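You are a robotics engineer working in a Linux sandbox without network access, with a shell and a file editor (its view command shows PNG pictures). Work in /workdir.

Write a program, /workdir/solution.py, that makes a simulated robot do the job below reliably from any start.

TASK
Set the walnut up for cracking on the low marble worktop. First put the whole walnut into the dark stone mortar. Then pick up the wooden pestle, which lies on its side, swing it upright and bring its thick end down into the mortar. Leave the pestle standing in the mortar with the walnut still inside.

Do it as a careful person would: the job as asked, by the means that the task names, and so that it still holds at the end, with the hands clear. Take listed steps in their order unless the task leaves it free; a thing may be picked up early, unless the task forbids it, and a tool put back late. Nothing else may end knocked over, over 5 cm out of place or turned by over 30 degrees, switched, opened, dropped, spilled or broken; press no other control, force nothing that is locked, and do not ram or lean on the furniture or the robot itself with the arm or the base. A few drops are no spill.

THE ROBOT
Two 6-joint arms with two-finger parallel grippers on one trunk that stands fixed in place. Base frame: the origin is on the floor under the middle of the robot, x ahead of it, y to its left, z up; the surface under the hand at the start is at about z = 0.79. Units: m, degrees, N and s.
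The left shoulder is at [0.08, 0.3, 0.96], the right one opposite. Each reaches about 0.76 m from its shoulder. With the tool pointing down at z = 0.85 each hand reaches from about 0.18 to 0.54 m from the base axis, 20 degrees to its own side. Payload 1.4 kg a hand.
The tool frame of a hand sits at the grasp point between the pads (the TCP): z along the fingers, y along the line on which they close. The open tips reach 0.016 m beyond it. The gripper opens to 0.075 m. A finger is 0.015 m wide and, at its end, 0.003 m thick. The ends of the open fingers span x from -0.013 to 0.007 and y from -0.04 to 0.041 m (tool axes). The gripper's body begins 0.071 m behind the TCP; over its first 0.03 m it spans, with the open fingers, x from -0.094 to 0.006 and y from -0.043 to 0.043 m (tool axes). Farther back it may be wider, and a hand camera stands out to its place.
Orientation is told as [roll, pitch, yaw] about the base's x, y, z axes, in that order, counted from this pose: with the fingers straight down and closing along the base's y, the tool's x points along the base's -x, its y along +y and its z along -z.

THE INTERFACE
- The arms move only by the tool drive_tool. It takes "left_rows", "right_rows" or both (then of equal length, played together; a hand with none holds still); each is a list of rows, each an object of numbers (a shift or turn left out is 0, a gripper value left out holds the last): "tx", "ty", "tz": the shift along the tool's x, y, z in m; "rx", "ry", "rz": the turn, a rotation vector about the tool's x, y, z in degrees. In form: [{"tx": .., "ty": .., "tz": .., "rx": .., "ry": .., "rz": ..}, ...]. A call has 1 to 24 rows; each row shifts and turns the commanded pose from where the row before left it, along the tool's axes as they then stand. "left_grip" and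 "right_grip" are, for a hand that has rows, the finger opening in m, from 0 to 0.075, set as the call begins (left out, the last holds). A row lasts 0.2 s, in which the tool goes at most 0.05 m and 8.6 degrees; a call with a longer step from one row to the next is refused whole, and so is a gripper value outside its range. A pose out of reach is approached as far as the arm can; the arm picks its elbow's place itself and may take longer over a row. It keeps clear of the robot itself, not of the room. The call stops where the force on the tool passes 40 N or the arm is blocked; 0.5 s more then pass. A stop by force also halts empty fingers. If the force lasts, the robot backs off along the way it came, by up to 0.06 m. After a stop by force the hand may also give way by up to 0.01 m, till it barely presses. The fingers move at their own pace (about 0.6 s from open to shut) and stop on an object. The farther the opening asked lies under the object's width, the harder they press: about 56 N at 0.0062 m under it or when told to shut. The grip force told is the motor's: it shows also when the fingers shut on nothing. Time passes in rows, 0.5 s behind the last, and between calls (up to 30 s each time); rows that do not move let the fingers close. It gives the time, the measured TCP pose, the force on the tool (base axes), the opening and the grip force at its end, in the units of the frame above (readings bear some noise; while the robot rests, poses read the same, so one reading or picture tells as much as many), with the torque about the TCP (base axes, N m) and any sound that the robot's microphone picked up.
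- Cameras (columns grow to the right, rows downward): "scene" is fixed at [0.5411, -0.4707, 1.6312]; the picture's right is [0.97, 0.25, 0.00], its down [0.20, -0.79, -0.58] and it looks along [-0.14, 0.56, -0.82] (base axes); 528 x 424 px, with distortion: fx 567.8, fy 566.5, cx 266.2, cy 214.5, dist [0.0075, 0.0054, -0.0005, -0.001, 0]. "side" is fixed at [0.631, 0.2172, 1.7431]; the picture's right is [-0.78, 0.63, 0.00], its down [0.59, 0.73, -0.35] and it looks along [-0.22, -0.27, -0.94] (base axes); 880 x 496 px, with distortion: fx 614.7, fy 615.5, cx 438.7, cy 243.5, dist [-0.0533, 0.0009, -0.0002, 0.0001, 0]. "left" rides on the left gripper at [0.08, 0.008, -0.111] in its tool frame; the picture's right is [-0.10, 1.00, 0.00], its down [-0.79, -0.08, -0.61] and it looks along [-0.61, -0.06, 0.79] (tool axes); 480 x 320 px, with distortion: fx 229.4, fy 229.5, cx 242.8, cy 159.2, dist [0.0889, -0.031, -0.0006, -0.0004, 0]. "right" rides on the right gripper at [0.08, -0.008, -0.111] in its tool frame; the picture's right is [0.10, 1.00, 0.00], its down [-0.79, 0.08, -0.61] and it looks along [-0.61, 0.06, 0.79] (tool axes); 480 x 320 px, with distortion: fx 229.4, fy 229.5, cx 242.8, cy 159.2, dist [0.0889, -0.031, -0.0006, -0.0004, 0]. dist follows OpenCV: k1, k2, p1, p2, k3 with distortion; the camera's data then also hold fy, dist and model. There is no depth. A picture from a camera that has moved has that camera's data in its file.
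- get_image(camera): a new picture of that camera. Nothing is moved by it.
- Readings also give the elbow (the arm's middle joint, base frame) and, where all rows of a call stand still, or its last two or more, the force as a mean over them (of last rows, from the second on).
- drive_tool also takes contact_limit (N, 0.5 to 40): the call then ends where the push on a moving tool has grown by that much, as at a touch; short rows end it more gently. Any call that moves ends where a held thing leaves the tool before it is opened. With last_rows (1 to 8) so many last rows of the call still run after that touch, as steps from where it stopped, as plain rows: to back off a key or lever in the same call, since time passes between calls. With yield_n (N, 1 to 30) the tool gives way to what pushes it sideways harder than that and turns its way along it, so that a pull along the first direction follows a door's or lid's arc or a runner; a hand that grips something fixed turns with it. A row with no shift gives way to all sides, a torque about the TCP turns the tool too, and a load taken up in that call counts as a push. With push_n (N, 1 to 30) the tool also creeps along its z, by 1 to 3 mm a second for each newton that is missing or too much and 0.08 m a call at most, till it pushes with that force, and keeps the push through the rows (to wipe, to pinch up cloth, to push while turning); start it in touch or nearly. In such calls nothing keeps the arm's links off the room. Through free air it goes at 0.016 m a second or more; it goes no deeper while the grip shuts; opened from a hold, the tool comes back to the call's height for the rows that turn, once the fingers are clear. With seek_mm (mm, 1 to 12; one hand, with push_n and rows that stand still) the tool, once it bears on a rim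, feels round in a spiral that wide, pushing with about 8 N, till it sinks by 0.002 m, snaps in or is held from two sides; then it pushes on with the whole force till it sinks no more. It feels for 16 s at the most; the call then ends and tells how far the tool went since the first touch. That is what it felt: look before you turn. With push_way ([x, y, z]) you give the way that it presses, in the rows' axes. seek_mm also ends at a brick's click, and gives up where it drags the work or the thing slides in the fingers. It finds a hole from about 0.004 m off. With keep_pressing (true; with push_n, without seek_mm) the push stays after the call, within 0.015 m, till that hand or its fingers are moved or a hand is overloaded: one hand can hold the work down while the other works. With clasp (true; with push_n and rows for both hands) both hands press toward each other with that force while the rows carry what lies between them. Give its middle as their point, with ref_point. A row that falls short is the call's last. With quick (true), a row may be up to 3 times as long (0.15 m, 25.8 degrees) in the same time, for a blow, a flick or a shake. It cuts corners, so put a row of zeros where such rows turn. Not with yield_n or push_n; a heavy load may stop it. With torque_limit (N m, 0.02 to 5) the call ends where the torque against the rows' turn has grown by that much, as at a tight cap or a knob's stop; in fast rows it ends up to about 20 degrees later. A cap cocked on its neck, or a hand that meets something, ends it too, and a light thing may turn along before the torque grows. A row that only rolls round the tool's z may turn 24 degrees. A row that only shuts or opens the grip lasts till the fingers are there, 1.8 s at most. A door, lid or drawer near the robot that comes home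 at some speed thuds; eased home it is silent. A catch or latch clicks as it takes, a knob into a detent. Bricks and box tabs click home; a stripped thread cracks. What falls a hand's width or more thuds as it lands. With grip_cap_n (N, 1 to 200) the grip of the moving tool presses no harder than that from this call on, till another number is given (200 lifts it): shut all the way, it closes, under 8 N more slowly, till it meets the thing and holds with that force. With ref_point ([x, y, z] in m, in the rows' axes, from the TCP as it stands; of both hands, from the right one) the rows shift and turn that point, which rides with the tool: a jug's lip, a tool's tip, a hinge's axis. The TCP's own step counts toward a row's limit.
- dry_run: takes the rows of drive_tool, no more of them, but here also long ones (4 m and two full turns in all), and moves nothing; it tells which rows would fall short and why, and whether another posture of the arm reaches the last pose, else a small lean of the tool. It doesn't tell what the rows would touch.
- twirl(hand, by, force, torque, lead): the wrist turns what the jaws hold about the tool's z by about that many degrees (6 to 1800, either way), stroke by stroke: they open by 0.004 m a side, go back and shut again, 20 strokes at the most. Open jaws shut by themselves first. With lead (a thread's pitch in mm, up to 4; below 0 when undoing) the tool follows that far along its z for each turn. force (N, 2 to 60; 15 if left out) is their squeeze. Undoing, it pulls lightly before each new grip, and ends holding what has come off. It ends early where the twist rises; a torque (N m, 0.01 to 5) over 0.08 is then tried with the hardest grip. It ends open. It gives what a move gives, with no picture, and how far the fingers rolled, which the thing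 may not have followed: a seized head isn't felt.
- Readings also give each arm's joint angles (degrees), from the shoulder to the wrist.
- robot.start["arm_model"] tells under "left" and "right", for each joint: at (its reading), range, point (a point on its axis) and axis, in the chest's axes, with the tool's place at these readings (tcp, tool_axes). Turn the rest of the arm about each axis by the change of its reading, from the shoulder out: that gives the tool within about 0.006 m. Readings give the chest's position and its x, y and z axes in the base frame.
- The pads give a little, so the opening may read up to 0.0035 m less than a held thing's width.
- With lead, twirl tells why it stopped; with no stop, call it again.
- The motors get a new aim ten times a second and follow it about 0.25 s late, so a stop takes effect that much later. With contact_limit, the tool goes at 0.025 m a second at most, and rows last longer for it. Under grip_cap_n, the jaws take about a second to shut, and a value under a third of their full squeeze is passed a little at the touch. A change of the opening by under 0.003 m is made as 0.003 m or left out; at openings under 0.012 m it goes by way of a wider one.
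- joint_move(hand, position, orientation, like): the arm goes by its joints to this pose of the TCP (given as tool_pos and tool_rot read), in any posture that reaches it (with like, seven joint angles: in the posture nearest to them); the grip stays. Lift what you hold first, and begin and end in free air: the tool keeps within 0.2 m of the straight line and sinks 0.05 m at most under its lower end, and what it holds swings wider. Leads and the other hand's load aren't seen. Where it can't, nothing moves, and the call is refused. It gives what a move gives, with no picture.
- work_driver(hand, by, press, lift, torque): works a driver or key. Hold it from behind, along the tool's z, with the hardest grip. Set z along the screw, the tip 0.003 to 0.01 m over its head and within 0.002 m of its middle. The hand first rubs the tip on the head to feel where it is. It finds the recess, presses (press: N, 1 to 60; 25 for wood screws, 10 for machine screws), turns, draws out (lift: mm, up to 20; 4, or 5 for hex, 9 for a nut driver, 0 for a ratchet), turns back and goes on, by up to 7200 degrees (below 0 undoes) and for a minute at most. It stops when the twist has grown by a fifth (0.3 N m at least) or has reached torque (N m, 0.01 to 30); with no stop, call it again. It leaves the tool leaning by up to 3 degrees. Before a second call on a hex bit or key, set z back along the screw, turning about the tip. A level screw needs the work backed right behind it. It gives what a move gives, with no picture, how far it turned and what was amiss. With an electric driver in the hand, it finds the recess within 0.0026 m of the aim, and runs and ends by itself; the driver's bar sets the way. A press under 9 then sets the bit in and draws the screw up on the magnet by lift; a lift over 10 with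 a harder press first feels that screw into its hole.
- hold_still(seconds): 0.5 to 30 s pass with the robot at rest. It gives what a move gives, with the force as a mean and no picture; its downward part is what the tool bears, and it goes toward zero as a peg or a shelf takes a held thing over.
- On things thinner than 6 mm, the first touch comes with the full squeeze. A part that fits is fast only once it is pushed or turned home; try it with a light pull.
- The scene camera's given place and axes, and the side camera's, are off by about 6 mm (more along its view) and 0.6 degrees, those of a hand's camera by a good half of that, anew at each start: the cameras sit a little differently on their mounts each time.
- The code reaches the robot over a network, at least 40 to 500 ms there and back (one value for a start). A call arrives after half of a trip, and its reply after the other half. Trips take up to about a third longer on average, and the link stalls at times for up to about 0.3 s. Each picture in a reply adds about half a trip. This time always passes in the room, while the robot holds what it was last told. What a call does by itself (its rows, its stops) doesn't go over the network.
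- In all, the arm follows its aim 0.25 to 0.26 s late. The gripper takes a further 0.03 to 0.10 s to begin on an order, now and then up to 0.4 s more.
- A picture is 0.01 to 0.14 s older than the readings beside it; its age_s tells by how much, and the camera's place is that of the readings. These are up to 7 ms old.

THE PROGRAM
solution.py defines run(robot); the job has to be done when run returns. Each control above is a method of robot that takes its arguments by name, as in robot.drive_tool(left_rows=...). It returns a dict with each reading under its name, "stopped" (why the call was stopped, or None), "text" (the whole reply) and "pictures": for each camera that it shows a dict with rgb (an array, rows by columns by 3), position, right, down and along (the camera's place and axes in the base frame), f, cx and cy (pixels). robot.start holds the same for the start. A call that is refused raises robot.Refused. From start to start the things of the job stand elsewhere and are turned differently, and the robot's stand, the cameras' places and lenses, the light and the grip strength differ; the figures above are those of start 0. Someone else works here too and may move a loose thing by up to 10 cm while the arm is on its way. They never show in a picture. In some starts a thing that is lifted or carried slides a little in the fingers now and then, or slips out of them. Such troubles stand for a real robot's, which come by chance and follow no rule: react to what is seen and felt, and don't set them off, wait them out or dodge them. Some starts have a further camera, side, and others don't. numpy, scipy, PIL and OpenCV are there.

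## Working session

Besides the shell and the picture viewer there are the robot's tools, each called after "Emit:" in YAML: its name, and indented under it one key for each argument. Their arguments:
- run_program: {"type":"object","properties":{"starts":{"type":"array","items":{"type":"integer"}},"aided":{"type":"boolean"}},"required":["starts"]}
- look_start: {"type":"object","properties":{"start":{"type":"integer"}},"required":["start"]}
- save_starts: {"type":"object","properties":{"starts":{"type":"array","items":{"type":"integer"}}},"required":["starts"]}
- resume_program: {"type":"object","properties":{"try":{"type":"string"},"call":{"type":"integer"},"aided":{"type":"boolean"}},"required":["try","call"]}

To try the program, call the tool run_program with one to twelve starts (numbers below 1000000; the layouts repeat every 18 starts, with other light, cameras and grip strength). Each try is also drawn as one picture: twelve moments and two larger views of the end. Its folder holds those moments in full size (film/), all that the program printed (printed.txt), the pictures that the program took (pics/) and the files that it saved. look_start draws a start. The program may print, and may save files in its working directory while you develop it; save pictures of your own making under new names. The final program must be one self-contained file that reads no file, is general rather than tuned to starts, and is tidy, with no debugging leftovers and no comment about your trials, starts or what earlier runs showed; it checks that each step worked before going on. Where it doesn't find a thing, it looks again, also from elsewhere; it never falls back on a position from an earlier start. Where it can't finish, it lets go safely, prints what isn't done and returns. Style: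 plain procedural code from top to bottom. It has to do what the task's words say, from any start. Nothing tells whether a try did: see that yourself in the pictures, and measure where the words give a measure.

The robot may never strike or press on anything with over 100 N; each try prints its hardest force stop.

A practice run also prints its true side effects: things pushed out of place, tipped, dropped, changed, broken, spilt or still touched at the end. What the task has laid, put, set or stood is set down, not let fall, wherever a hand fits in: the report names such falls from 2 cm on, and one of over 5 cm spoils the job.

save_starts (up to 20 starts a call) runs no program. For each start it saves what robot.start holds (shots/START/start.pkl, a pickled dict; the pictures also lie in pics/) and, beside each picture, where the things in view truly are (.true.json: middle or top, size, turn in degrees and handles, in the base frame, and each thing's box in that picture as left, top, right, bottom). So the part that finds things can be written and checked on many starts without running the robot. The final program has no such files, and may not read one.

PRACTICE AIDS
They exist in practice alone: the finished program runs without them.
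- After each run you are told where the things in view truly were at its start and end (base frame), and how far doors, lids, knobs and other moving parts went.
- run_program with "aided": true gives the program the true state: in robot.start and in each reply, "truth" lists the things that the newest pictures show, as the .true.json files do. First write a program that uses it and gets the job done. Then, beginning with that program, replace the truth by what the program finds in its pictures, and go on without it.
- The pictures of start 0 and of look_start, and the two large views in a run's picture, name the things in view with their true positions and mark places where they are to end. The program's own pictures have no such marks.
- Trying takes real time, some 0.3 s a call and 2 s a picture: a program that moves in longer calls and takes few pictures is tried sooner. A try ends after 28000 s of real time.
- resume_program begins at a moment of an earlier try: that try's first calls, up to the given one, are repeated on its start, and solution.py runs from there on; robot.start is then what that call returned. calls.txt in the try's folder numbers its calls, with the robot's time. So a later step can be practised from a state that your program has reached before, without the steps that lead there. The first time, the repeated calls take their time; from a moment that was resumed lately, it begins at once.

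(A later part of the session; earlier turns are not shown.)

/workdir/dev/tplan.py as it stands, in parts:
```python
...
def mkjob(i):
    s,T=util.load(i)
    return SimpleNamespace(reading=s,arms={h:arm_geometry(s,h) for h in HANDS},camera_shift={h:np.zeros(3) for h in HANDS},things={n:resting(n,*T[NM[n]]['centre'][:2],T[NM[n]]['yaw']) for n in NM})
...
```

```bash
cd /workdir && cat src/c_plan.py src/d_move.py
```

```text
# ---------------------------------------------------------------- choosing poses

def room_around(job, points, ignore=(), worktop=True):
    """Distance from points to the worktop, its surroundings and the things on it."""
    x, y, z = np.moveaxis(points, -1, 0)
    room = np.minimum(np.maximum(0.41 - y, z - TOP - 0.13), np.minimum(0.95 - x, np.maximum(x - 0.13, z - 1.0)))
    if worktop:
        room = np.minimum(room, z - TOP)
    for name, thing in job.things.items():
        if name in ignore:
            continue
        if name == "mortar":
            room = np.minimum(room, mortar_distance(thing, points))
        elif name == "pestle":
            room = np.minimum(room, pestle_distance(thing, points))
        else:
            room = np.minimum(room, np.linalg.norm(points - thing.middle, axis=-1) - MIDDLE["walnut"])
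    return room


def hand_room(job, hand, pos, axes, gap, ignore=(), tips_may_touch=False):
    """The least room that the hand and its arm have in each of these poses."""
    points, radii = hand_balls(hand, gap)
    placed = pos[..., None, :] + points @ np.swapaxes(axes, -1, -2)
    room = room_around(job, placed, ignore, worktop=False) - radii
    above = placed[..., 2] - TOP - radii
    room = np.minimum(room, np.where(tips_may_touch & (points[:, 2] > -0.035), 1.0, above)).min(-1)
    _, _, links, link_radii = forward(job.arms[hand], inverse(job.arms[hand], pos, axes)[0])
    return np.minimum(room, (room_around(job, links[..., 7:, :], ignore) - link_radii[7:]).min(-1))


def spare_reach(job, hand, pos, axes):
    return inverse(job.arms[hand], pos, axes)[1]


def bearing(job, hand, point):
    x, y = (point - job.arms[hand].base)[:2]
    return np.degrees(np.arctan2(y, x))


def grasp_position(point, axes):
    """Where the tool goes to take this point of a lying thing between its pads, the tips just off the worktop."""
    lowest = (np.array(finger_section(0.015, 0.05, 1) + finger_section(0.015, 0.05, -1)) @ np.swapaxes(axes, -1, -2))[..., 2].min(-1)
    pos = point - axes @ PAD
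    short = np.maximum(point[..., 2] - 0.0125 - (pos[..., 2] + lowest), 0)
    return pos - (short / np.maximum(-axes[..., 2, 2], 0.5))[..., None] * axes[..., 2]


def approach_way(axes):
    """The way along which the hand backs off from a grasp."""
    return unit(UP - axes[..., 2])


def rate_grasps(job, hand, name, points, axes, gap):
    """Score grasps by their reach and their room on the way in; below zero they are not possible."""
    pos = grasp_position(points, axes)
    spare, room = np.inf, np.inf
    for back in (0.0, 0.025, 0.05):
        there = pos + back * approach_way(axes)
        spare = np.minimum(spare, spare_reach(job, hand, there, axes))
        room = np.minimum(room, hand_room(job, hand, there, axes, gap, ignore=(name,), tips_may_touch=True))
    return np.where((spare > 3) & (room > 0.004), np.minimum(spare, 12) / 12 + np.minimum(room, 0.025) / 0.012, -np.inf)


def plan_walnut_grasp(job, hand):
    """The best tool axes for taking the walnut, with their score."""
    walnut = job.things["walnut"]
    swing, pitch, roll = combinations(range(-90, 91, 15), range(0, 56, 5), range(-90, 91, 15))
    axes = aim(bearing(job, hand, walnut.middle) + swing, pitch, roll)
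    axes = axes[(np.abs(axes[:, 2, 1]) < 0.14) & (axes[:, 2, 0] < 0.3)]
    score = rate_grasps(job, hand, "walnut", walnut.middle, axes, WALNUT_OPENING)
    twist = np.abs(inverse(job.arms[hand], walnut.middle, axes)[0][:, 4:]).sum(-1)
    score -= 2.0 * (1 + axes[:, 2, 2]) + 3 * np.abs(axes[:, 2, 1]) + twist / 300 + 0.2 * np.abs(axes[:, :, 1] @ walnut.axis)
    return axes[score.argmax()], score.max()


def raised(job, hand, pos, axes, height):
    """Poses lifted by the shoulder alone, which keeps them within reach."""
    joints = inverse(job.arms[hand], pos, axes)[0]
    joints[..., 1] -= np.degrees(height / np.linalg.norm(pos - job.arms[hand].base, axis=-1))
    return forward(job.arms[hand], joints)[:2]


def plan_walnut_release(job, hand, grip):
    """The pose that brings the walnut, held at grip in the tool, deepest into the mortar, and its height there."""
    mortar = job.things["mortar"]
    azimuth = bearing(job, hand, mortar.middle)
    pitch, ahead, height = combinations(np.arange(15, 86, 2.5), np.arange(-0.025, 0.031, 0.005),
                                        np.arange(FLOOR + 0.017, RIM + 0.012, 0.003))
    axes = aim(azimuth, pitch)
    walnut = np.c_[np.tile(mortar.middle[:2], (len(pitch), 1)), height] + ahead[:, None] * heading(azimuth)
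    pos = walnut - axes @ grip
    good = (mortar_distance(mortar, walnut) > 0.017) & (spare_reach(job, hand, pos, axes) > 3)
    pos, axes, height = pos[good], axes[good], height[good]
    room = hand_room(job, hand, pos, axes, WALNUT_RELEASE, ignore=("walnut",)) if good.any() else np.zeros(0)
    if not (room > 0.002).any():
        return None, None, np.inf
    best = np.where(room > 0.002, height - 0.7 * np.minimum(room, 0.008), np.inf).argmin()
    DBG[:]=[float(x) for x in (pitch[good][best],ahead[good][best].round(3),room[best].round(3))]
    return pos[best], axes[best], height[best]


def in_tool(thing, pos, axes):
    return thing_at(thing.name, axes.T @ (thing.middle - pos), axes.T @ thing.axis)


def in_room(load, pos, axes):
    return thing_at(load.name, pos + axes @ load.middle, axes @ load.axis)


def holding(load, foot, axis, azimuth):
    """Tool poses that hold the pestle with its thick end at foot and along axis, the fingers towards azimuth."""
    ahead = unit(UP - load.axis * load.axis[2])
    own = np.stack([load.axis, ahead, np.cross(load.axis, ahead)], -1)
    wanted = heading(azimuth)
    wanted = unit(wanted - axis * (wanted * axis).sum(-1, keepdims=True))
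    axis = np.broadcast_to(axis, wanted.shape)
    axes = np.stack([axis, wanted, np.cross(axis, wanted)], -1) @ own.T
    return foot - axes @ along_axis(load, 0.0), axes


def stand_poses(job, load, azimuth, lean, first_lean):
    """Tool poses with the pestle upright over the mortar, part way in, down in it, and against its rim."""
    side = heading(lean)
    foot = np.r_[job.things["mortar"].middle[:2], FLOOR] + FOOT_OFFSET * side

    def leaning(degrees):
        return np.cos(np.radians(degrees))[..., None] * UP + np.sin(np.radians(degrees))[..., None] * side

    upright, resting_lean = np.zeros_like(lean), np.full_like(lean, RESTING_LEAN)
    return [holding(load, foot + (RIM + 0.025 - FLOOR) * UP, leaning(upright), azimuth),
            holding(load, foot + 0.05 * UP, leaning(upright), azimuth),
            holding(load, foot, leaning(first_lean), azimuth),
            holding(load, foot, leaning(resting_lean), azimuth)]


def plan_stand(job, hand, load, free_side=None):
    """How best to stand the held pestle in the mortar: (azimuth of the fingers, of the lean, early lean), score."""
    towards = bearing(job, hand, job.things["mortar"].middle)
    swing, lean, first_lean = combinations(range(-60, 61, 15), range(-180, 180, 30), (0, 12))
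    azimuth, lean = towards + swing, towards + lean
    spare, room = np.inf, np.inf
    poses = stand_poses(job, load, azimuth, lean, first_lean)
    for pos, axes in poses + [(poses[-1][0] - 0.05 * poses[-1][1][..., 2], poses[-1][1])]:
        spare = np.minimum(spare, spare_reach(job, hand, pos, axes))
        room = np.minimum(room, hand_room(job, hand, pos, axes, PESTLE_RELEASE, ignore=("pestle", "walnut")))
    score = np.minimum(spare, 12) / 12 + np.minimum(room, 0.025) / 0.012 - np.abs(swing) / 150 - first_lean / 40
    if free_side is not None:
        score += heading(lean) @ free_side
    score = np.where((spare > 3) & (room > 0.004), score, -np.inf)
    best = score.argmax()
    DBG[:]=[float(x) for x in (swing[best],(lean-towards)[best].round(),first_lean[best],spare[best].round(),room[best].round(3))]
    return (azimuth[best], lean[best], first_lean[best]), score[best]


def pestle_grasps(job, hand, places):
    """The possible grasps of the lying pestle from above, as (score, place on the pestle, tool axes)."""
    pestle = job.things["pestle"]
    place, flip, pitch = combinations(places, (0, 180), range(-10, 46, 5))
    axes = aim(np.degrees(np.arctan2(pestle.axis[1], pestle.axis[0])) + flip, pitch)
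    score = rate_grasps(job, hand, "pestle", along_axis(pestle, place), axes, PESTLE_OPENING)
    return [grasp for grasp in zip(score - np.abs(pitch) / 60, place, axes) if grasp[0] > -np.inf]


def plan_pestle_grasp(job, hand):
    """The grasp from which the pestle is best stood in the mortar: (place on the pestle, tool axes), score."""
    best, best_score = None, -np.inf
    for score, place, axes in pestle_grasps(job, hand, (0.118, 0.128, 0.14, 0.152)):
        load = in_tool(job.things["pestle"], grasp_position(along_axis(job.things["pestle"], place), axes), axes)
        score += plan_stand(job, hand, load)[1] - 15 * abs(place - 0.128)
        if score > best_score:
            best, best_score = (place, axes), score
    return best, best_score
PAD=np.array([-0.001,0,0.006]); WALNUT_OPENING=0.065; WALNUT_RELEASE=0.04; DBG=[]
PESTLE_OPENING=0.06; PESTLE_RELEASE=0.04; FOOT_OFFSET=0.012; RESTING_LEAN=20.0


# ---------------------------------------------------------------- moving

def rows_through(pos, axes, poses, step, swing):
    """Rows that lead the tool from a pose through the given poses."""
    rows = []
    for next_pos, next_axes in poses:
        rotation = Rotation.from_matrix(axes.T @ next_axes).as_rotvec(degrees=True)
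        count = int(max(1, np.ceil(np.linalg.norm(next_pos - pos) / step), np.ceil(np.linalg.norm(rotation) / swing)))
        for _ in range(count):
            values = np.r_[axes.T @ (next_pos - pos) / count, rotation / count]
            rows.append(dict(zip(("tx", "ty", "tz", "rx", "ry", "rz"), map(float, values))))
            axes = axes @ Rotation.from_rotvec(rotation / count, degrees=True).as_matrix()
        pos = next_pos
    return rows


def drive(job, hand, rows, **options):
    """Play rows with one hand; gives the reason if the robot stopped them."""
    for first in range(0, len(rows), 24):
        job.reading = job.robot.drive_tool(**{hand + "_rows": rows[first:first + 24]}, **options)
        TRACE(job, hand, rows[first:first + 24], options)
        if job.reading["stopped"]:
            return job.reading["stopped"]
    return None


def move(job, hand, pos, axes, step=0.02, **options):
    """Move the tool straight to a pose."""
    return drive(job, hand, rows_through(*tool_pose(job, hand), [(pos, axes)], step, 5.0), **options)


def settle(job, hand, pos, axes, within=0.004, tries=3):
    """Move to a pose in free air, and make up for what the soft joints leave undone."""
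    for _ in range(tries):
        here, here_axes = tool_pose(job, hand)
        if np.linalg.norm(here - pos) < within and Rotation.from_matrix(here_axes.T @ axes).magnitude() < 0.03:
            return
        stop = move(job, hand, pos, axes)
        if stop:
            raise Trouble("the %s hand was stopped: %s" % (hand, stop))


def set_fingers(job, hand, gap, force=200):
    drive(job, hand, [{}] * 4, **{hand + "_grip": float(np.clip(gap, 0, OPEN))}, grip_cap_n=force)


def path_room(job, hand, joints, load):
    """The room that the hand, its arm and its load have at each point of a path."""
    pos, axes, links, link_radii = forward(job.arms[hand], joints)
    room = hand_room(job, hand, pos, axes, finger_gap(job, hand))
    points, radii = hand_balls(hand, finger_gap(job, hand))
    if load is not None:
        place = np.linspace(*PROFILES[load.name][[0, -1], 0], 9)
        carried = pos[:, None] + along_axis(load, place) @ np.swapaxes(axes, 1, 2)
        room = np.minimum(room, (room_around(job, carried) - 0.018).min(-1))
    mine = np.concatenate([links, pos[:, None] + points[::3] @ np.swapaxes(axes, 1, 2)], 1)
    other, other_radii = robot_balls(job, HANDS[hand == "left"])
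    apart = np.linalg.norm(mine[:, :, None] - other[::2], axis=-1) - np.r_[link_radii, radii[::3]][:, None] - other_radii[::2]
    return np.minimum(room, apart.min((1, 2)))


def travel(job, hand, pos, axes, load=None):
    """Go to a pose by way of the joints, over whatever stands between."""
    arm = job.arms[hand]
    start, goal = inverse(arm, *tool_pose(job, hand))[0], inverse(arm, pos, axes)[0]
    start[1:] = np.clip(start[1:], arm.ranges[:, 0] + 2, arm.ranges[:, 1] - 2)
    wanted = min(0.03, path_room(job, hand, np.array([start, goal]), load).min() - 0.003)
    best_cost, best = np.inf, None
    for lifts in sorted(itertools.product((0, 4, 9, 16, 26), repeat=2), key=sum):
        corners = [start, start - [0, lifts[0], 0, 0, 0, 0], goal - [0, lifts[1], 0, 0, 0, 0], goal]
        path = [start]
        for a, b in zip(corners[:-1], corners[1:]):
            count = int(np.ceil(np.max(np.abs(b - a) / [3, 3, 4, 5, 5, 6])))
            path += [a + (b - a) * (k + 1) / count for k in range(count)]
        cost = max(wanted - path_room(job, hand, np.array(path), load).min(), 0)
        if cost < best_cost:
            best_cost, best = cost, np.array(path)
        if cost == 0:
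            break
    if best_cost > 0.02:
        raise Trouble("no free way for the %s hand" % hand)
    poses = list(zip(*forward(arm, best[1:])[:2]))
    stop = drive(job, hand, rows_through(*tool_pose(job, hand), poses, 0.045, 8.0))
    if stop:
        raise Trouble("the %s hand was stopped: %s" % (hand, stop))
    settle(job, hand, pos, axes, within=0.008, tries=2)
```

```bash
cd /workdir && cat src/e_steps.py dev/dbg.py dev/build.sh dev/util.py dev/vlog.py dev/tplan.py
```

```text
# ---------------------------------------------------------------- the steps

def fixed_cameras(job):
    return [camera for camera in job.robot.start["pictures"] if camera not in HANDS]


def find_in_views(views, name, cover):
    fits = [find_in_view(view, name, cover=cover) for view in views]
    fits = sorted((fit for fit in fits if fit is not None), key=certainty, reverse=True)
    return fits[0] if fits else None


def viewing_pose(job, hand, point, distance):
    """A pose from which the hand's camera sees this point above the fingertips."""
    swing, pitch, far = combinations((-30, -15, 0, 15, 30), range(0, 71, 5), distance + np.array([0, 0.03, 0.06, 0.1]))
    axes = aim(bearing(job, hand, point) + swing, pitch)
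    pos = point - np.einsum("nij,nj->ni", axes, np.array([0.08, 0, -0.111]) + far[:, None] * unit([-0.38, 0, 0.92]))
    good = (spare_reach(job, hand, pos, axes) > 5) & (hand_room(job, hand, pos, axes, OPEN) > 0.025)
    if not good.any():
        raise Trouble("no place to look from")
    best = np.where(good, pitch + np.abs(swing) + 300 * far, np.inf).argmin()
    return pos[best], axes[best]


def see_closely(job, hand, name, within=0.16):
    view = look(job, hand)
    cover = [job.things["mortar"]] if name != "mortar" and "mortar" in job.things else []
    fit = find_in_view(view, name, near=job.things[name].middle, within=within)
    SHOW("close", fit)
    if fit is None:
        raise Trouble("the %s is not where it was seen" % name)
    job.things[name] = fit
    return fit


def pick_walnut(job, hand):
    travel(job, hand, *viewing_pose(job, hand, job.things["walnut"].middle, 0.22))
    set_fingers(job, hand, WALNUT_OPENING)
    see_closely(job, hand, "walnut")
    axes, score = plan_walnut_grasp(job, hand)
    if score == -np.inf:
        raise Trouble("no grasp")
    for back in (0.05, 0.022):
        pos = grasp_position(job.things["walnut"].middle, axes) + back * approach_way(axes)
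        (travel if back > 0.04 else settle)(job, hand, pos, axes)
        see_closely(job, hand, "walnut")
    pos = grasp_position(job.things["walnut"].middle, axes)
    print("target", pos.round(4))
    move(job, hand, pos, axes, step=0.005, contact_limit=8)
    see_closely(job, hand, "walnut")
    set_fingers(job, hand, 0, 30)
    held = job.things.pop("walnut")
    here, here_axes = tool_pose(job, hand)
    guess = here_axes.T @ (held.middle - here)
    move(job, hand, here + 0.05 * approach_way(axes), axes)
    here, here_axes = tool_pose(job, hand)
    view = look(job, hand)
    fit = fit_outline(view, thing_at("walnut", here + here_axes @ (guess * [1, 0, 1]), held.axis), here_axes @ np.diag([0.005, 0.001, 0.005]), np.diag([0.01, 0.01, 30]), 0.008)
    SHOW("held", fit)
    load = thing_at("walnut", here_axes.T @ (fit.middle - here), [1, 0, 0])
    print("grip", guess.round(4), load.middle.round(4))
    return load


def place_walnut(job, hand, load):
    pos, axes, height = plan_walnut_release(job, hand, load.middle)
    print("release", height, DBG)
    above = (RIM + 0.04 - height) * UP
    travel(job, hand, pos + above + 0.02 * UP - 0.06 * axes[:, 2], axes, load)
    see_closely(job, hand, "mortar")
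    pos, axes, height = plan_walnut_release(job, hand, load.middle)
    settle(job, hand, pos + (RIM + 0.03 - height) * UP, axes)
    view = look(job, hand)
    fit = fit_resting(view, job.things["mortar"], 0.015)
    SHOW("over", fit)
    if fit.quality > 0.5:
        job.things["mortar"] = fit
    pos, axes, height = plan_walnut_release(job, hand, load.middle)
    print("release", height, DBG, pos.round(4))
    settle(job, hand, pos + (RIM + 0.02 - height) * UP, axes, within=0.003)
    move(job, hand, pos - 0.012 * UP, axes, step=0.005, contact_limit=6)
    for camera in fixed_cameras(job) + [hand]:
        look(job, camera)
    print("TRUE at release", TRUTH.get("walnut", {}).get("centre"), TRUTH.get("stone mortar", {}).get("centre"))
    set_fingers(job, hand, finger_gap(job, hand) + 0.012)
    here, _ = tool_pose(job, hand)
    move(job, hand, here + (RIM + 0.04 - height) * UP, axes)
    for camera in fixed_cameras(job) + [hand]:
        look(job, camera)
    print("TRUE after", TRUTH.get("walnut"))


def run(robot):
    job = SimpleNamespace(robot=robot, reading=robot.start, things={}, camera_shift={hand: np.zeros(3) for hand in HANDS},
                          arms={hand: arm_geometry(robot.start, hand) for hand in HANDS})
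    try:
        for hand in HANDS:
            job.camera_shift[hand], _ = calibrate_camera(job, make_view(job, hand, robot.start["pictures"][hand]))
        views = [look(job, camera) for camera in fixed_cameras(job)]
        for name in ("mortar", "pestle", "walnut"):
            job.things[name] = find_in_views(views, name, list(job.things.values()))
            SHOW("fixed", job.things[name])
        hand = min(HANDS, key=lambda h: plan_walnut_release(job, h, PAD)[2] - 0.01 * plan_walnut_grasp(job, h)[1])
        place_walnut(job, hand, pick_walnut(job, hand))
    except Trouble as trouble:
        print("TROUBLE", trouble)
    finally:
        SAVE()
import pickle
NM={'mortar':'stone mortar','walnut':'walnut','pestle':'pestle'}
LOG=[]; CALLS=[0]; TRUTH={}
def TRACE(job,hand,rows,options):
    r=job.reading
    print('    t%.0f %s n%d %s -> %s %s gap %.4f F%s %s'%(r['t'],hand[0],len(rows),{k:round(v,3) if isinstance(v,float) else v for k,v in options.items()} or '',r[hand+'_tool_pos'],r[hand+'_tool_rot'],r[hand+'_finger_gap'],r[hand+'_ft_force'],r['stopped'] or ''),
      *[l for l in r['text'].split('\n') if 'reach' in l or 'sound' in l or 'heard' in l])
def look(job,camera):
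    r=job.robot.get_image(camera=camera)
    tr=r.get('truth',[]); tr=tr.get('things',[]) if isinstance(tr,dict) else tr
    for t in tr: TRUTH[t['name']]=t
    LOG.append(dict(camera=camera,picture=r['pictures'][camera],reading={k:v for k,v in job.reading.items() if k not in('pictures','text')},shift=dict(job.camera_shift),truth=dict(TRUTH),things={k:(v.middle,v.axis) for k,v in job.things.items()}))
    return make_view(job,camera,r['pictures'][camera])
def SHOW(label,fit):
    if fit is None: print(label,'none #%d'%(len(LOG)-1)); return
    t=TRUTH.get(NM[fit.name]); 
    print(label,'#%d'%(len(LOG)-1),fit.name,fit.middle.round(4),fit.axis.round(2),'q %.2f seen %.2f fill %.2f apart %.2f strain %.1f'%(fit.quality,fit.seen,fit.filled,fit.apart,fit.strain) if hasattr(fit,'seen') else '', '' if t is None else 'vs truth %s'%((fit.middle-t['centre'])*1e3).round(0))
    if LOG: LOG[-1].setdefault('fits',[]).append((fit.name,fit.middle,fit.axis))
def SAVE(): pickle.dump(LOG,open('log.pkl','wb'))
cd /workdir; cat src/a_head.py src/b_vision.py src/c_plan.py src/d_move.py src/e_steps.py dev/dbg.py > solution.py; python3 -c "import ast;ast.parse(open('solution.py').read())"
import json,glob,pickle,numpy as np,cv2
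def load(i):
    s=pickle.load(open(f'/workdir/shots/{i}/start.pkl','rb'))
    T={}
    for f in glob.glob(f'/workdir/shots/{i}/pics/*.true.json'):
        for t in json.load(open(f))['things']: T[t['name']]=t
    return s,T
import sys,pickle; sys.path.insert(0,'dev')
from tfind import *
def views(run):
    log=pickle.load(open(run+'/log.pkl','rb')); s,_=load(0); out=[]
    for e in log:
        job=mkjob(s); job.reading=e['reading']; job.camera_shift=e['shift']; job.things={k:thing_at(k,*v) for k,v in e['things'].items()}
        out.append((e,job))
    return out
if __name__=='__main__':
    ims=[]
    for a in sys.argv[1:]:
        run,ks=a.split(':'); V=views('runs/'+run)
        for k in (eval(ks+',') if ks else range(len(V))):
            e,job=V[k]; v=make_view(job,e['camera'],e['picture']); fits=[thing_at(*f) for f in e.get('fits',[])]
            im=draw(v,fits,None if e['camera'] in HANDS else np.array(job.things['mortar'].middle)+[0,0,.06] if 'mortar' in job.things else None,half=110,size=400)[:400]
            if e['camera'] not in HANDS: im=im[50:317] if im.shape[0]==400 else im[:267]
            cv2.putText(im,'%s #%d %s'%(run,k,e['camera']),(3,14),0,.45,(0,255,255)); ims.append(im)
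    cv2.imwrite('dev/a.png',mont(ims,4))
import sys,time; sys.path.insert(0,'dev')
import util; from mont import mont
exec(''.join(open('src/%s.py'%n).read() for n in ['a_head','b_vision','c_plan']))
NM={'mortar':'stone mortar','walnut':'walnut','pestle':'pestle'}
def mkjob(i):
    s,T=util.load(i)
    return SimpleNamespace(reading=s,arms={h:arm_geometry(s,h) for h in HANDS},camera_shift={h:np.zeros(3) for h in HANDS},things={n:resting(n,*T[NM[n]]['centre'][:2],T[NM[n]]['yaw']) for n in NM})
if __name__=='__main__':
  for i in range(18):
    job=mkjob(i); o='%2d'%i; t0=time.time()
    for h in HANDS:
        DBG.clear(); p,A,z=plan_walnut_release(job,h,PAD); o+=' | %s z %.3f %s'%(h[0],z,DBG[:1])
        g,sc=plan_pestle_grasp(job,h)
        if g:
            load=in_tool(job.things['pestle'],grasp_position(along_axis(job.things['pestle'],g[0]),g[1]),g[1]); st,s2=plan_stand(job,h,load)
            o+=' P %.2f s %.3f tilt %2.0f stand %.2f %s'%(sc,g[0],angle_between(g[1][:,2],-UP),s2,DBG)
    print(o,'%.1fs'%(time.time()-t0))
```

View /workdir/start0/pics/000_side.png

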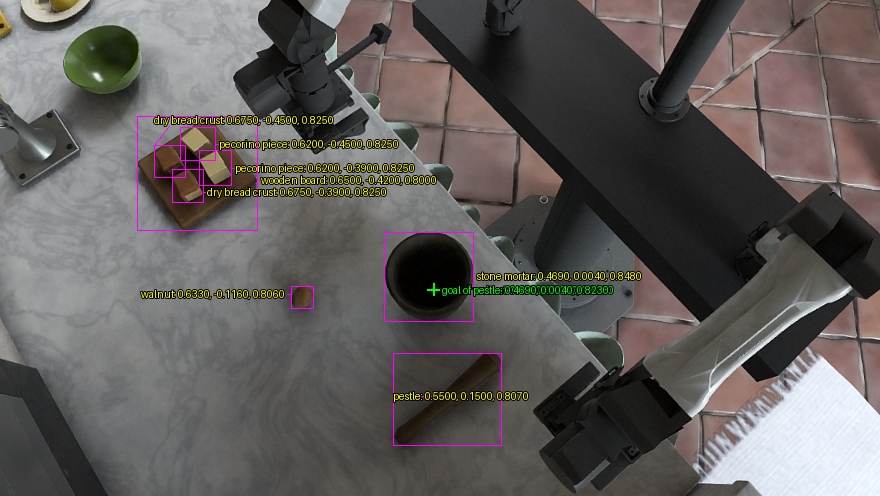

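```bash
cd /workdir && ls runs runs/005_start0 runs/005_start0/film && cat runs/005_start0/printed.txt | head -70 && cat runs/005_start0/calls.txt | head -60; cat shots/0/pics/000_scene.true.json; cat dev/tfind.py dev/mont.py; nproc
```

```text
runs:
003_start0
005_start0
005_start4

runs/005_start0:
calls.txt
film
film.png
log.pkl
pics
printed.txt
solution.py

runs/005_start0/film:
00_0s.png
01_0s.png
02_0s.png
03_6s.png
04_12s.png
05_20s.png
06_20s.png
07_25s.png
08_27s.png
09_31s.png
10_31s.png
11_31s.png
fixed #1 mortar [ 0.473  -0.0024  0.8514] [-0. -0.  1.] q 1.00 seen 1.00 fill 0.92 apart 1.00 strain 1.7 vs truth [ 4. -6.  3.]
fixed #1 pestle [0.5555 0.1433 0.8062] [ 1.    0.   -0.03] q 0.96 seen 1.00 fill 0.89 apart 0.89 strain 1.4 vs truth [ 6. -7. -1.]
fixed #1 walnut [ 0.6361 -0.1227  0.806 ] [0.95 0.32 0.  ] q 0.92 seen 1.00 fill 0.92 apart 1.00 strain 0.3 vs truth [ 3. -7. -0.]
    t6 r n15  -> [0.5946, -0.1377, 0.8929] [0.1, -25.5, 16.9] gap 0.0749 F[5.4, 2.2, 2.5] 
    t8 r n4 {'right_grip': 0.065, 'grip_cap_n': 200} -> [0.5943, -0.1378, 0.8914] [0.1, -25.4, 16.9] gap 0.0650 F[1.9, 0.1, 2.3] 
close #2 walnut [ 0.6352 -0.1094  0.8103] [1.   0.04 0.03] q 0.86 seen 1.00 fill 0.89 apart 1.00 strain 1.0 vs truth [2. 7. 4.]
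    t9 r n2  -> [0.6165, -0.115, 0.8641] [0.1, -29.9, 18.4] gap 0.0650 F[-13.6, -4.7, -0.4] 
close #3 walnut [ 0.6355 -0.1106  0.8096] [ 1.   -0.    0.02] q 0.88 seen 1.00 fill 0.90 apart 1.00 strain 1.0 vs truth [3. 5. 4.]
    t10 r n2  -> [0.6231, -0.1141, 0.8345] [0.1, -29.5, 18.3] gap 0.0650 F[-10.5, -3.4, -0.4] 
close #4 walnut [ 0.6365 -0.112   0.8079] [0.46 0.89 0.  ] q 0.87 seen 1.00 fill 0.91 apart 1.00 strain 0.8 vs truth [4. 4. 2.]
target [ 0.6311 -0.1138  0.8118]
    t12 r n5 {'contact_limit': 8} -> [0.6216, -0.1143, 0.8261] [0.1, -28.8, 18.3] gap 0.0650 F[5.5, 1.2, -0.6] stopped in row 2 (right hand): the force on the tool changed by as much as was asked; the commanded pose now lies on the row's line, as far along as the tool got
close #5 walnut [ 0.6381 -0.1118  0.8082] [0.4  0.91 0.  ] q 0.83 seen 1.00 fill 0.91 apart 1.00 strain 1.0 vs truth [5. 4. 2.]
    t15 r n4 {'right_grip': 0.0, 'grip_cap_n': 30} -> [0.6229, -0.1134, 0.8294] [0.1, -29.3, 18.4] gap 0.0272 F[4.3, 1.6, 0.3] 
    t16 r n3  -> [0.6089, -0.1176, 0.8723] [0.0, -29.4, 18.4] gap 0.0272 F[14.7, 4.3, 1.2] 
held #6 walnut [ 0.6235 -0.1129  0.8519] [0.34 0.94 0.  ] q 0.80 seen 0.59 fill 0.93 apart 1.00 strain 0.3 vs truth [3. 5. 4.]
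grip [-0.0026 -0.0033  0.0258] [-0.0033 -0.0002  0.0253]
release 0.8430000000000001 [np.float64(20.0), np.float64(0.0), np.float64(0.01), np.float64(0.0), np.float64(0.005)]
    t20 r n14  -> [0.4423, -0.0221, 1.0411] [-0.6, -22.4, 36.0] gap 0.0272 F[-6.0, -5.0, -5.0] 
    t21 r n1  -> [0.443, -0.0218, 1.0429] [-0.7, -22.8, 36.0] gap 0.0272 F[-2.6, -2.0, -3.6]  right hand out of reach, approached as far as the arm can: row 1 (row 1: joint 4 at its end (1 is at the shoulder); short by 0.016 m and 3.0 degrees)
    t22 r n1  -> [0.4414, -0.0232, 1.0369] [-0.7, -21.5, 36.0] gap 0.0272 F[2.0, 1.5, 1.4]  right hand out of reach, approached as far as the arm can: row 1 (row 1: joint 4 at its end (1 is at the shoulder); short by 0.013 m and 3.0 degrees)
close #7 mortar [0.4728 0.0181 0.8517] [ 0.01 -0.04  1.  ] q 0.70 seen 0.74 fill 0.89 apart 0.69 strain 1.1 vs truth [ 4. 14.  4.]
    t24 r n5  -> [0.4692, 0.0118, 0.9638] [0.0, -20.3, 37.3] gap 0.0272 F[-5.2, -5.4, -1.7] 
    t24 r n1  -> [0.4662, 0.0149, 0.9512] [0.1, -18.8, 37.7] gap 0.0272 F[7.1, 5.7, 1.4] 
    t25 r n1  -> [0.4669, 0.014, 0.9534] [0.1, -19.4, 37.8] gap 0.0272 F[9.7, 7.6, 1.6] 
over #8 mortar [0.4712 0.0141 0.8531] [ 0.03 -0.07  1.  ] q 0.71 seen 0.60 fill 0.81 apart 0.86 strain 0.8 vs truth [ 2. 10.  5.]
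release 0.8430000000000001 [np.float64(20.0), np.float64(0.0), np.float64(0.005), np.float64(0.0), np.float64(0.004)] [0.4657 0.0102 0.8656]
    t26 r n1  -> [0.4646, 0.0112, 0.9499] [0.0, -20.0, 37.6] gap 0.0272 F[12.3, 9.0, 5.3] 
    t27 r n20 {'contact_limit': 6} -> [0.4647, 0.012, 0.9461] [0.0, -20.2, 37.7] gap 0.0272 F[4.9, 4.1, 2.1] stopped in row 2 (right hand): the force on the tool changed by as much as was asked; the commanded pose now lies on the row's line, as far along as the tool got
TRUE at release [0.473, 0.012, 0.921] [0.469, 0.004, 0.848]
    t30 r n4 {'right_grip': 0.039, 'grip_cap_n': 200} -> [0.464, 0.0114, 0.9408] [0.1, -20.1, 37.6] gap 0.0394 F[6.5, 3.9, 1.5] 
    t31 r n6  -> [0.4621, 0.0101, 0.9861] [0.1, -21.6, 37.7] gap 0.0394 F[-5.5, -4.7, -2.5]  right hand out of reach, approached as far as the arm can: row 3 (row 3: the arm can't take that pose from this posture; short by 0.017 m and 0.0 degrees)
TRUE after {'name': 'walnut', 'centre': [0.47, 0.01, 0.836], 'size': [0.035, 0.03, 0.031], 'yaw': 54.0, 'tilt': 0, 'foot_top_z': [0.82, 0.851]}
1 0.4 s get_image
2 0.6 s get_image
3 6.0 s drive_tool
4 7.6 s drive_tool
5 7.7 s get_image
6 9.0 s drive_tool
7 9.3 s get_image
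8 10.4 s drive_tool
9 10.5 s get_image
10 11.7 s drive_tool
11 11.8 s get_image
12 14.9 s drive_tool
13 16.1 s drive_tool
14 16.2 s get_image
15 19.9 s drive_tool
16 20.7 s drive_tool
17 21.5 s drive_tool
18 21.6 s get_image
19 23.7 s drive_tool
20 24.5 s drive_tool
21 25.3 s drive_tool
22 25.4 s get_image
23 26.4 s drive_tool
24 27.4 s drive_tool
25 27.4 s get_image
26 27.6 s get_image
27 27.8 s get_image
28 29.5 s drive_tool
29 30.7 s drive_tool
30 30.8 s get_image
31 30.9 s get_image
32 31.1 s get_image
{"time_s": 0.0, "things": [{"name": "walnut", "centre": [0.633, -0.116, 0.806], "size": [0.035, 0.03, 0.031], "yaw": 31.0, "tilt": 0, "foot_top_z": [0.79, 0.821], "box": [370, 346, 396, 369]}, {"name": "stone mortar", "centre": [0.469, 0.004, 0.848], "size": [0.128, 0.122, 0.116], "yaw": -8.0, "tilt": 0, "foot_top_z": [0.79, 0.906], "box": [255, 201, 339, 294]}, {"name": "pestle", "centre": [0.55, 0.15, 0.807], "size": [0.038, 0.038, 0.195], "yaw": 0.0, "tilt": 92, "foot_top_z": [0.785, 0.828], "box": [302, 188, 413, 226]}, {"name": "curtain ring", "centre": [0.332, 0.176, 0.7], "moves": "slides", "axis": [0.0, 1.0, 0.0], "now": 0.0, "shut_open": [0.0, 0.159]}, {"name": "pecorino piece", "centre": [0.62, -0.39, 0.825], "size": [0.04, 0.032, 0.03], "yaw": -96.0, "tilt": 0, "foot_top_z": [0.81, 0.84]}, {"name": "curtain ring", "centre": [0.332, -0.14, 0.7], "moves": "slides", "axis": [0.0, 1.0, 0.0], "now": 0.0, "shut_open": [0.0, 0.399]}, {"name": "pecorino piece", "centre": [0.62, -0.45, 0.825], "size": [0.04, 0.032, 0.03], "yaw": -82.0, "tilt": 0, "foot_top_z": [0.81, 0.84]}, {"name": "wooden board", "centre": [0.65, -0.42, 0.8], "size": [0.16, 0.15, 0.02], "yaw": -90.0, "tilt": 0, "foot_top_z": [0.79, 0.81]}, {"name": "dry bread crust", "centre": [0.675, -0.39, 0.825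], "size": [0.04, 0.032, 0.03], "yaw": -98.0, "tilt": 0, "foot_top_z": [0.81, 0.84]}, {"name": "curtain ring", "centre": [0.332, 0.055, 0.7], "moves": "slides", "axis": [0.0, 1.0, 0.0], "now": 0.0, "shut_open": [0.0, 0.239]}, {"name": "dry bread crust", "centre": [0.675, -0.45, 0.825], "size": [0.04, 0.032, 0.03], "yaw": -95.0, "tilt": 0, "foot_top_z": [0.81, 0.84]}]}import sys,time; sys.path.insert(0,'dev')
from util import *; from mont import mont
exec(open('src/a_head.py').read()+open('src/b_vision.py').read())
def mkjob(s): return SimpleNamespace(reading=s,arms={h:arm_geometry(s,h) for h in HANDS},camera_shift={h:np.zeros(3) for h in HANDS})
NM={'mortar':'stone mortar','walnut':'walnut','pestle':'pestle'}
if __name__=='__main__':
  ids=eval(sys.argv[1]); E={n:[] for n in NM}; Q={n:[] for n in NM}; F={n:[] for n in NM}; t0=time.time()
  for i in ids:
    s,T=load(i); job=mkjob(s)
    if i==0:
        for h in HANDS:
            p,R=tool_pose(job,h); q,sp=inverse(job.arms[h],p,R); print(q.round(1),sp,s[h+'_joint angles'])
            q=np.array([20,30,60,-20,35,70.]); p,R,_,_=forward(job.arms[h],q); print(inverse(job.arms[h],p,R))
    for c in ['scene','side']:
        if c not in s['pictures']: continue
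        v=make_view(job,c,s['pictures'][c]); cover=[]
        for n in ['mortar','pestle','walnut']:
            DEBUG_FITS.clear(); f=find_in_view(v,n,cover=cover); tr=np.array(T[NM[n]]['centre'])
            if n!='walnut' and f: cover=cover+[f]
            for g in DEBUG_FITS:
                if g.quality>0 and np.linalg.norm(g.middle-tr)>0.05: F[n].append((round(g.quality,2),round(g.seen,2),round(float(g.filled),2),round(g.apart,2),round(certainty(g),2),i,c))
            if f is None or np.linalg.norm(f.middle-tr)>0.04 or (n=='pestle' and f.axis[0]<0.99):
                print(i,c,n,'MISS' if f is None else ('BAD',(f.middle-tr).round(3),f.axis.round(2)),[(round(g.quality,2),round(g.seen,2),round(float(g.filled),2),round(g.apart,2)) for g in DEBUG_FITS if g.quality>0 and np.linalg.norm(g.middle-tr)<0.04])
            else: E[n].append(f.middle-tr); Q[n].append((f.quality,f.seen,f.filled,f.apart,certainty(f)))
  for n in NM:
    e=np.array(E[n])*1e3; print(n,len(e),'mean',e.mean(0).round(1),'sd',e.std(0).round(1),'max',np.abs(e).max(0).round(1),'Qmin',np.min(Q[n],0).round(2),'Qmed',np.median(Q[n],0).round(2))
    print('   false',[tuple(map(lambda a:round(float(a),2) if not isinstance(a,(str,int)) else a,x)) for x in sorted(F[n],key=lambda x:-x[4])[:4]])
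  print(time.time()-t0)
def draw(v,things,centre=None,half=60,size=420):
    im=(255*(v.rgb[...,::-1]/255)**.55).astype(np.uint8); im[v.free<.5,0]//=2
    if centre is None: k=size/im.shape[1]; o=np.zeros(2); im=cv2.resize(im,None,fx=k,fy=k,interpolation=cv2.INTER_AREA)
    else:
        m=project(v,centre)[0].astype(int); o=m-half; k=size/2/half
        im=cv2.resize(cv2.copyMakeBorder(im,half,half,half,half,0)[m[1]:m[1]+2*half,m[0]:m[0]+2*half],(size,size),interpolation=cv2.INTER_CUBIC)
    for t,col in zip(things,[(0,0,255),(0,255,0),(255,0,0),(0,255,255),(255,0,255),(255,255,0)]*3):
        for q in outline_points(v,t)[1]: cv2.circle(im,tuple(((q-o+.5)*k-.5).round().astype(int).tolist()),1,col,-1)
    return im
import cv2,numpy as np,sys
def mont(ims,cols,w=None):
    if w: ims=[cv2.resize(i,(w,int(i.shape[0]*w/i.shape[1])),interpolation=cv2.INTER_AREA if w<i.shape[1] else cv2.INTER_CUBIC) for i in ims]
    H=max(i.shape[0] for i in ims);W=max(i.shape[1] for i in ims)
    rows=(len(ims)+cols-1)//cols
    o=np.zeros((rows*H,cols*W,3),np.uint8)
    for k,i in enumerate(ims):
        o[k//cols*H:k//cols*H+i.shape[0],k%cols*W:k%cols*W+i.shape[1]]=i
    return o
if __name__=='__main__':
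    out,cols,w=sys.argv[1],int(sys.argv[2]),int(sys.argv[3])
    ims=[]
    for f in sys.argv[4:]:
        i=cv2.imread(f); cv2.putText(i,f[-28:],(3,14),0,0.5,(0,255,255),1); ims.append(i)
    cv2.imwrite(out,mont(ims,cols,w))
2
```

```bash
cd /workdir && python3 - <<'E'
import sys; sys.path.insert(0,'dev')
from tplan import *
job=mkjob(0)
print(job.arms['left'])
for i in range(18):
    job=mkjob(i); print(i,*[ (n,job.things[n].middle[:2].round(3).tolist()) for n in job.things])
E
python3 dev/tplan.py
```

```text
namespace(base=array([0.0601, 0.2998, 0.9598]), offset=np.float64(0.020000249998437525), upper=np.float64(0.2639907952940784), fore=np.float64(0.2522927268075717), link=np.float64(0.07396721685559308), wrist=array([-4.40223366e-02,  5.54040276e-05, -1.66265683e-01]), crook=13.749623776652584, ranges=array([[ -88.,  118.],
       [   2.,  175.],
       [ -88.,   88.],
       [ -88.,   88.],
       [-118.,  118.]]))
0 ('mortar', [0.469, 0.004]) ('walnut', [0.633, -0.116]) ('pestle', [0.55, 0.15])
1 ('mortar', [0.67, -0.04]) ('walnut', [0.649, -0.169]) ('pestle', [0.6, 0.15])
2 ('mortar', [0.441, -0.042]) ('walnut', [0.612, -0.102]) ('pestle', [0.55, 0.15])
3 ('mortar', [0.609, -0.066]) ('walnut', [0.405, -0.116]) ('pestle', [0.55, 0.15])
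4 ('mortar', [0.755, 0.024]) ('walnut', [0.459, -0.133]) ('pestle', [0.6, 0.2])
5 ('mortar', [0.616, -0.031]) ('walnut', [0.408, -0.176]) ('pestle', [0.5, 0.1])
6 ('mortar', [0.645, 0.003]) ('walnut', [0.602, -0.191]) ('pestle', [0.55, 0.2])
7 ('mortar', [0.655, -0.034]) ('walnut', [0.47, -0.072]) ('pestle', [0.6, 0.15])
8 ('mortar', [0.472, -0.039]) ('walnut', [0.443, -0.266]) ('pestle', [0.55, 0.1])
9 ('mortar', [0.463, -0.109]) ('walnut', [0.486, -0.223]) ('pestle', [0.5, 0.1])
10 ('mortar', [0.685, -0.109]) ('walnut', [0.517, -0.13]) ('pestle', [0.6, 0.2])
11 ('mortar', [0.685, -0.032]) ('walnut', [0.644, -0.238]) ('pestle', [0.6, 0.1])
12 ('mortar', [0.7, -0.043]) ('walnut', [0.643, -0.239]) ('pestle', [0.6, 0.1])
13 ('mortar', [0.616, -0.156]) ('walnut', [0.402, -0.163]) ('pestle', [0.55, 0.15])
14 ('mortar', [0.691, -0.006]) ('walnut', [0.464, -0.089]) ('pestle', [0.6, 0.15])
15 ('mortar', [0.615, 0.023]) ('walnut', [0.512, -0.122]) ('pestle', [0.55, 0.2])
16 ('mortar', [0.548, -0.171]) ('walnut', [0.38, -0.23]) ('pestle', [0.5, 0.15])
17 ('mortar', [0.471, -0.015]) ('walnut', [0.595, -0.103]) ('pestle', [0.55, 0.2])
 0 | l z 0.850 [15.0] | r z 0.850 [15.0] 0.8s
 1 | l z 0.886 [62.5] | r z 0.874 [50.0] 0.5s
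 2 | l z 0.850 [15.0] | r z 0.850 [15.0] 0.7s
 3 | l z 0.874 [50.0] P 4.04 s 0.118 tilt 15 stand 1.46 [15.0, -60.0, 0.0, 11.0, 0.008] | r z 0.859 [32.5] 0.7s
 4 | l z 0.901 [70.0] | r z 0.907 [75.0] 0.4s
 5 | l z 0.871 [47.5] P 3.87 s 0.128 tilt 10 stand 2.62 [-15.0, 60.0, 0.0, 17.0, 0.021] | r z 0.862 [42.5] 0.8s
 6 | l z 0.874 [50.0] P 4.73 s 0.128 tilt 15 stand 1.90 [-15.0, 60.0, 0.0, 11.0, 0.013] | r z 0.874 [50.0] 0.6s
 7 | l z 0.883 [57.5] | r z 0.871 [47.5] 0.5s
 8 | l z 0.850 [15.0] | r z 0.850 [15.0] 0.7s
 9 | l z 0.856 [25.0] P 4.76 s 0.128 tilt 10 stand 2.17 [0.0, 60.0, 12.0, 14.0, 0.018] | r z 0.850 [15.0] 0.9s
10 | l z 0.901 [70.0] | r z 0.871 [47.5] 0.5s
11 | l z 0.889 [62.5] | r z 0.880 [52.5] 0.4s
12 | l z 0.895 [65.0] | r z 0.883 [55.0] 0.4s
13 | l z 0.895 [62.5] P 4.17 s 0.118 tilt 15 stand 1.62 [0.0, -60.0, 0.0, 23.0, 0.007] | r z 0.856 [25.0] 0.6s
14 | l z 0.889 [60.0] | r z 0.886 [62.5] 0.4s
15 | l z 0.862 [42.5] P 4.32 s 0.128 tilt 15 stand 1.49 [0.0, 60.0, 12.0, 12.0, 0.01] | r z 0.871 [45.0] 0.7s
16 | l z 0.880 [52.5] P 5.74 s 0.140 tilt 10 stand 3.00 [0.0, 90.0, 0.0, 13.0, 0.024] | r z 0.850 [15.0] 0.9s
17 | l z 0.850 [15.0] | r z 0.850 [15.0] 0.7s
```

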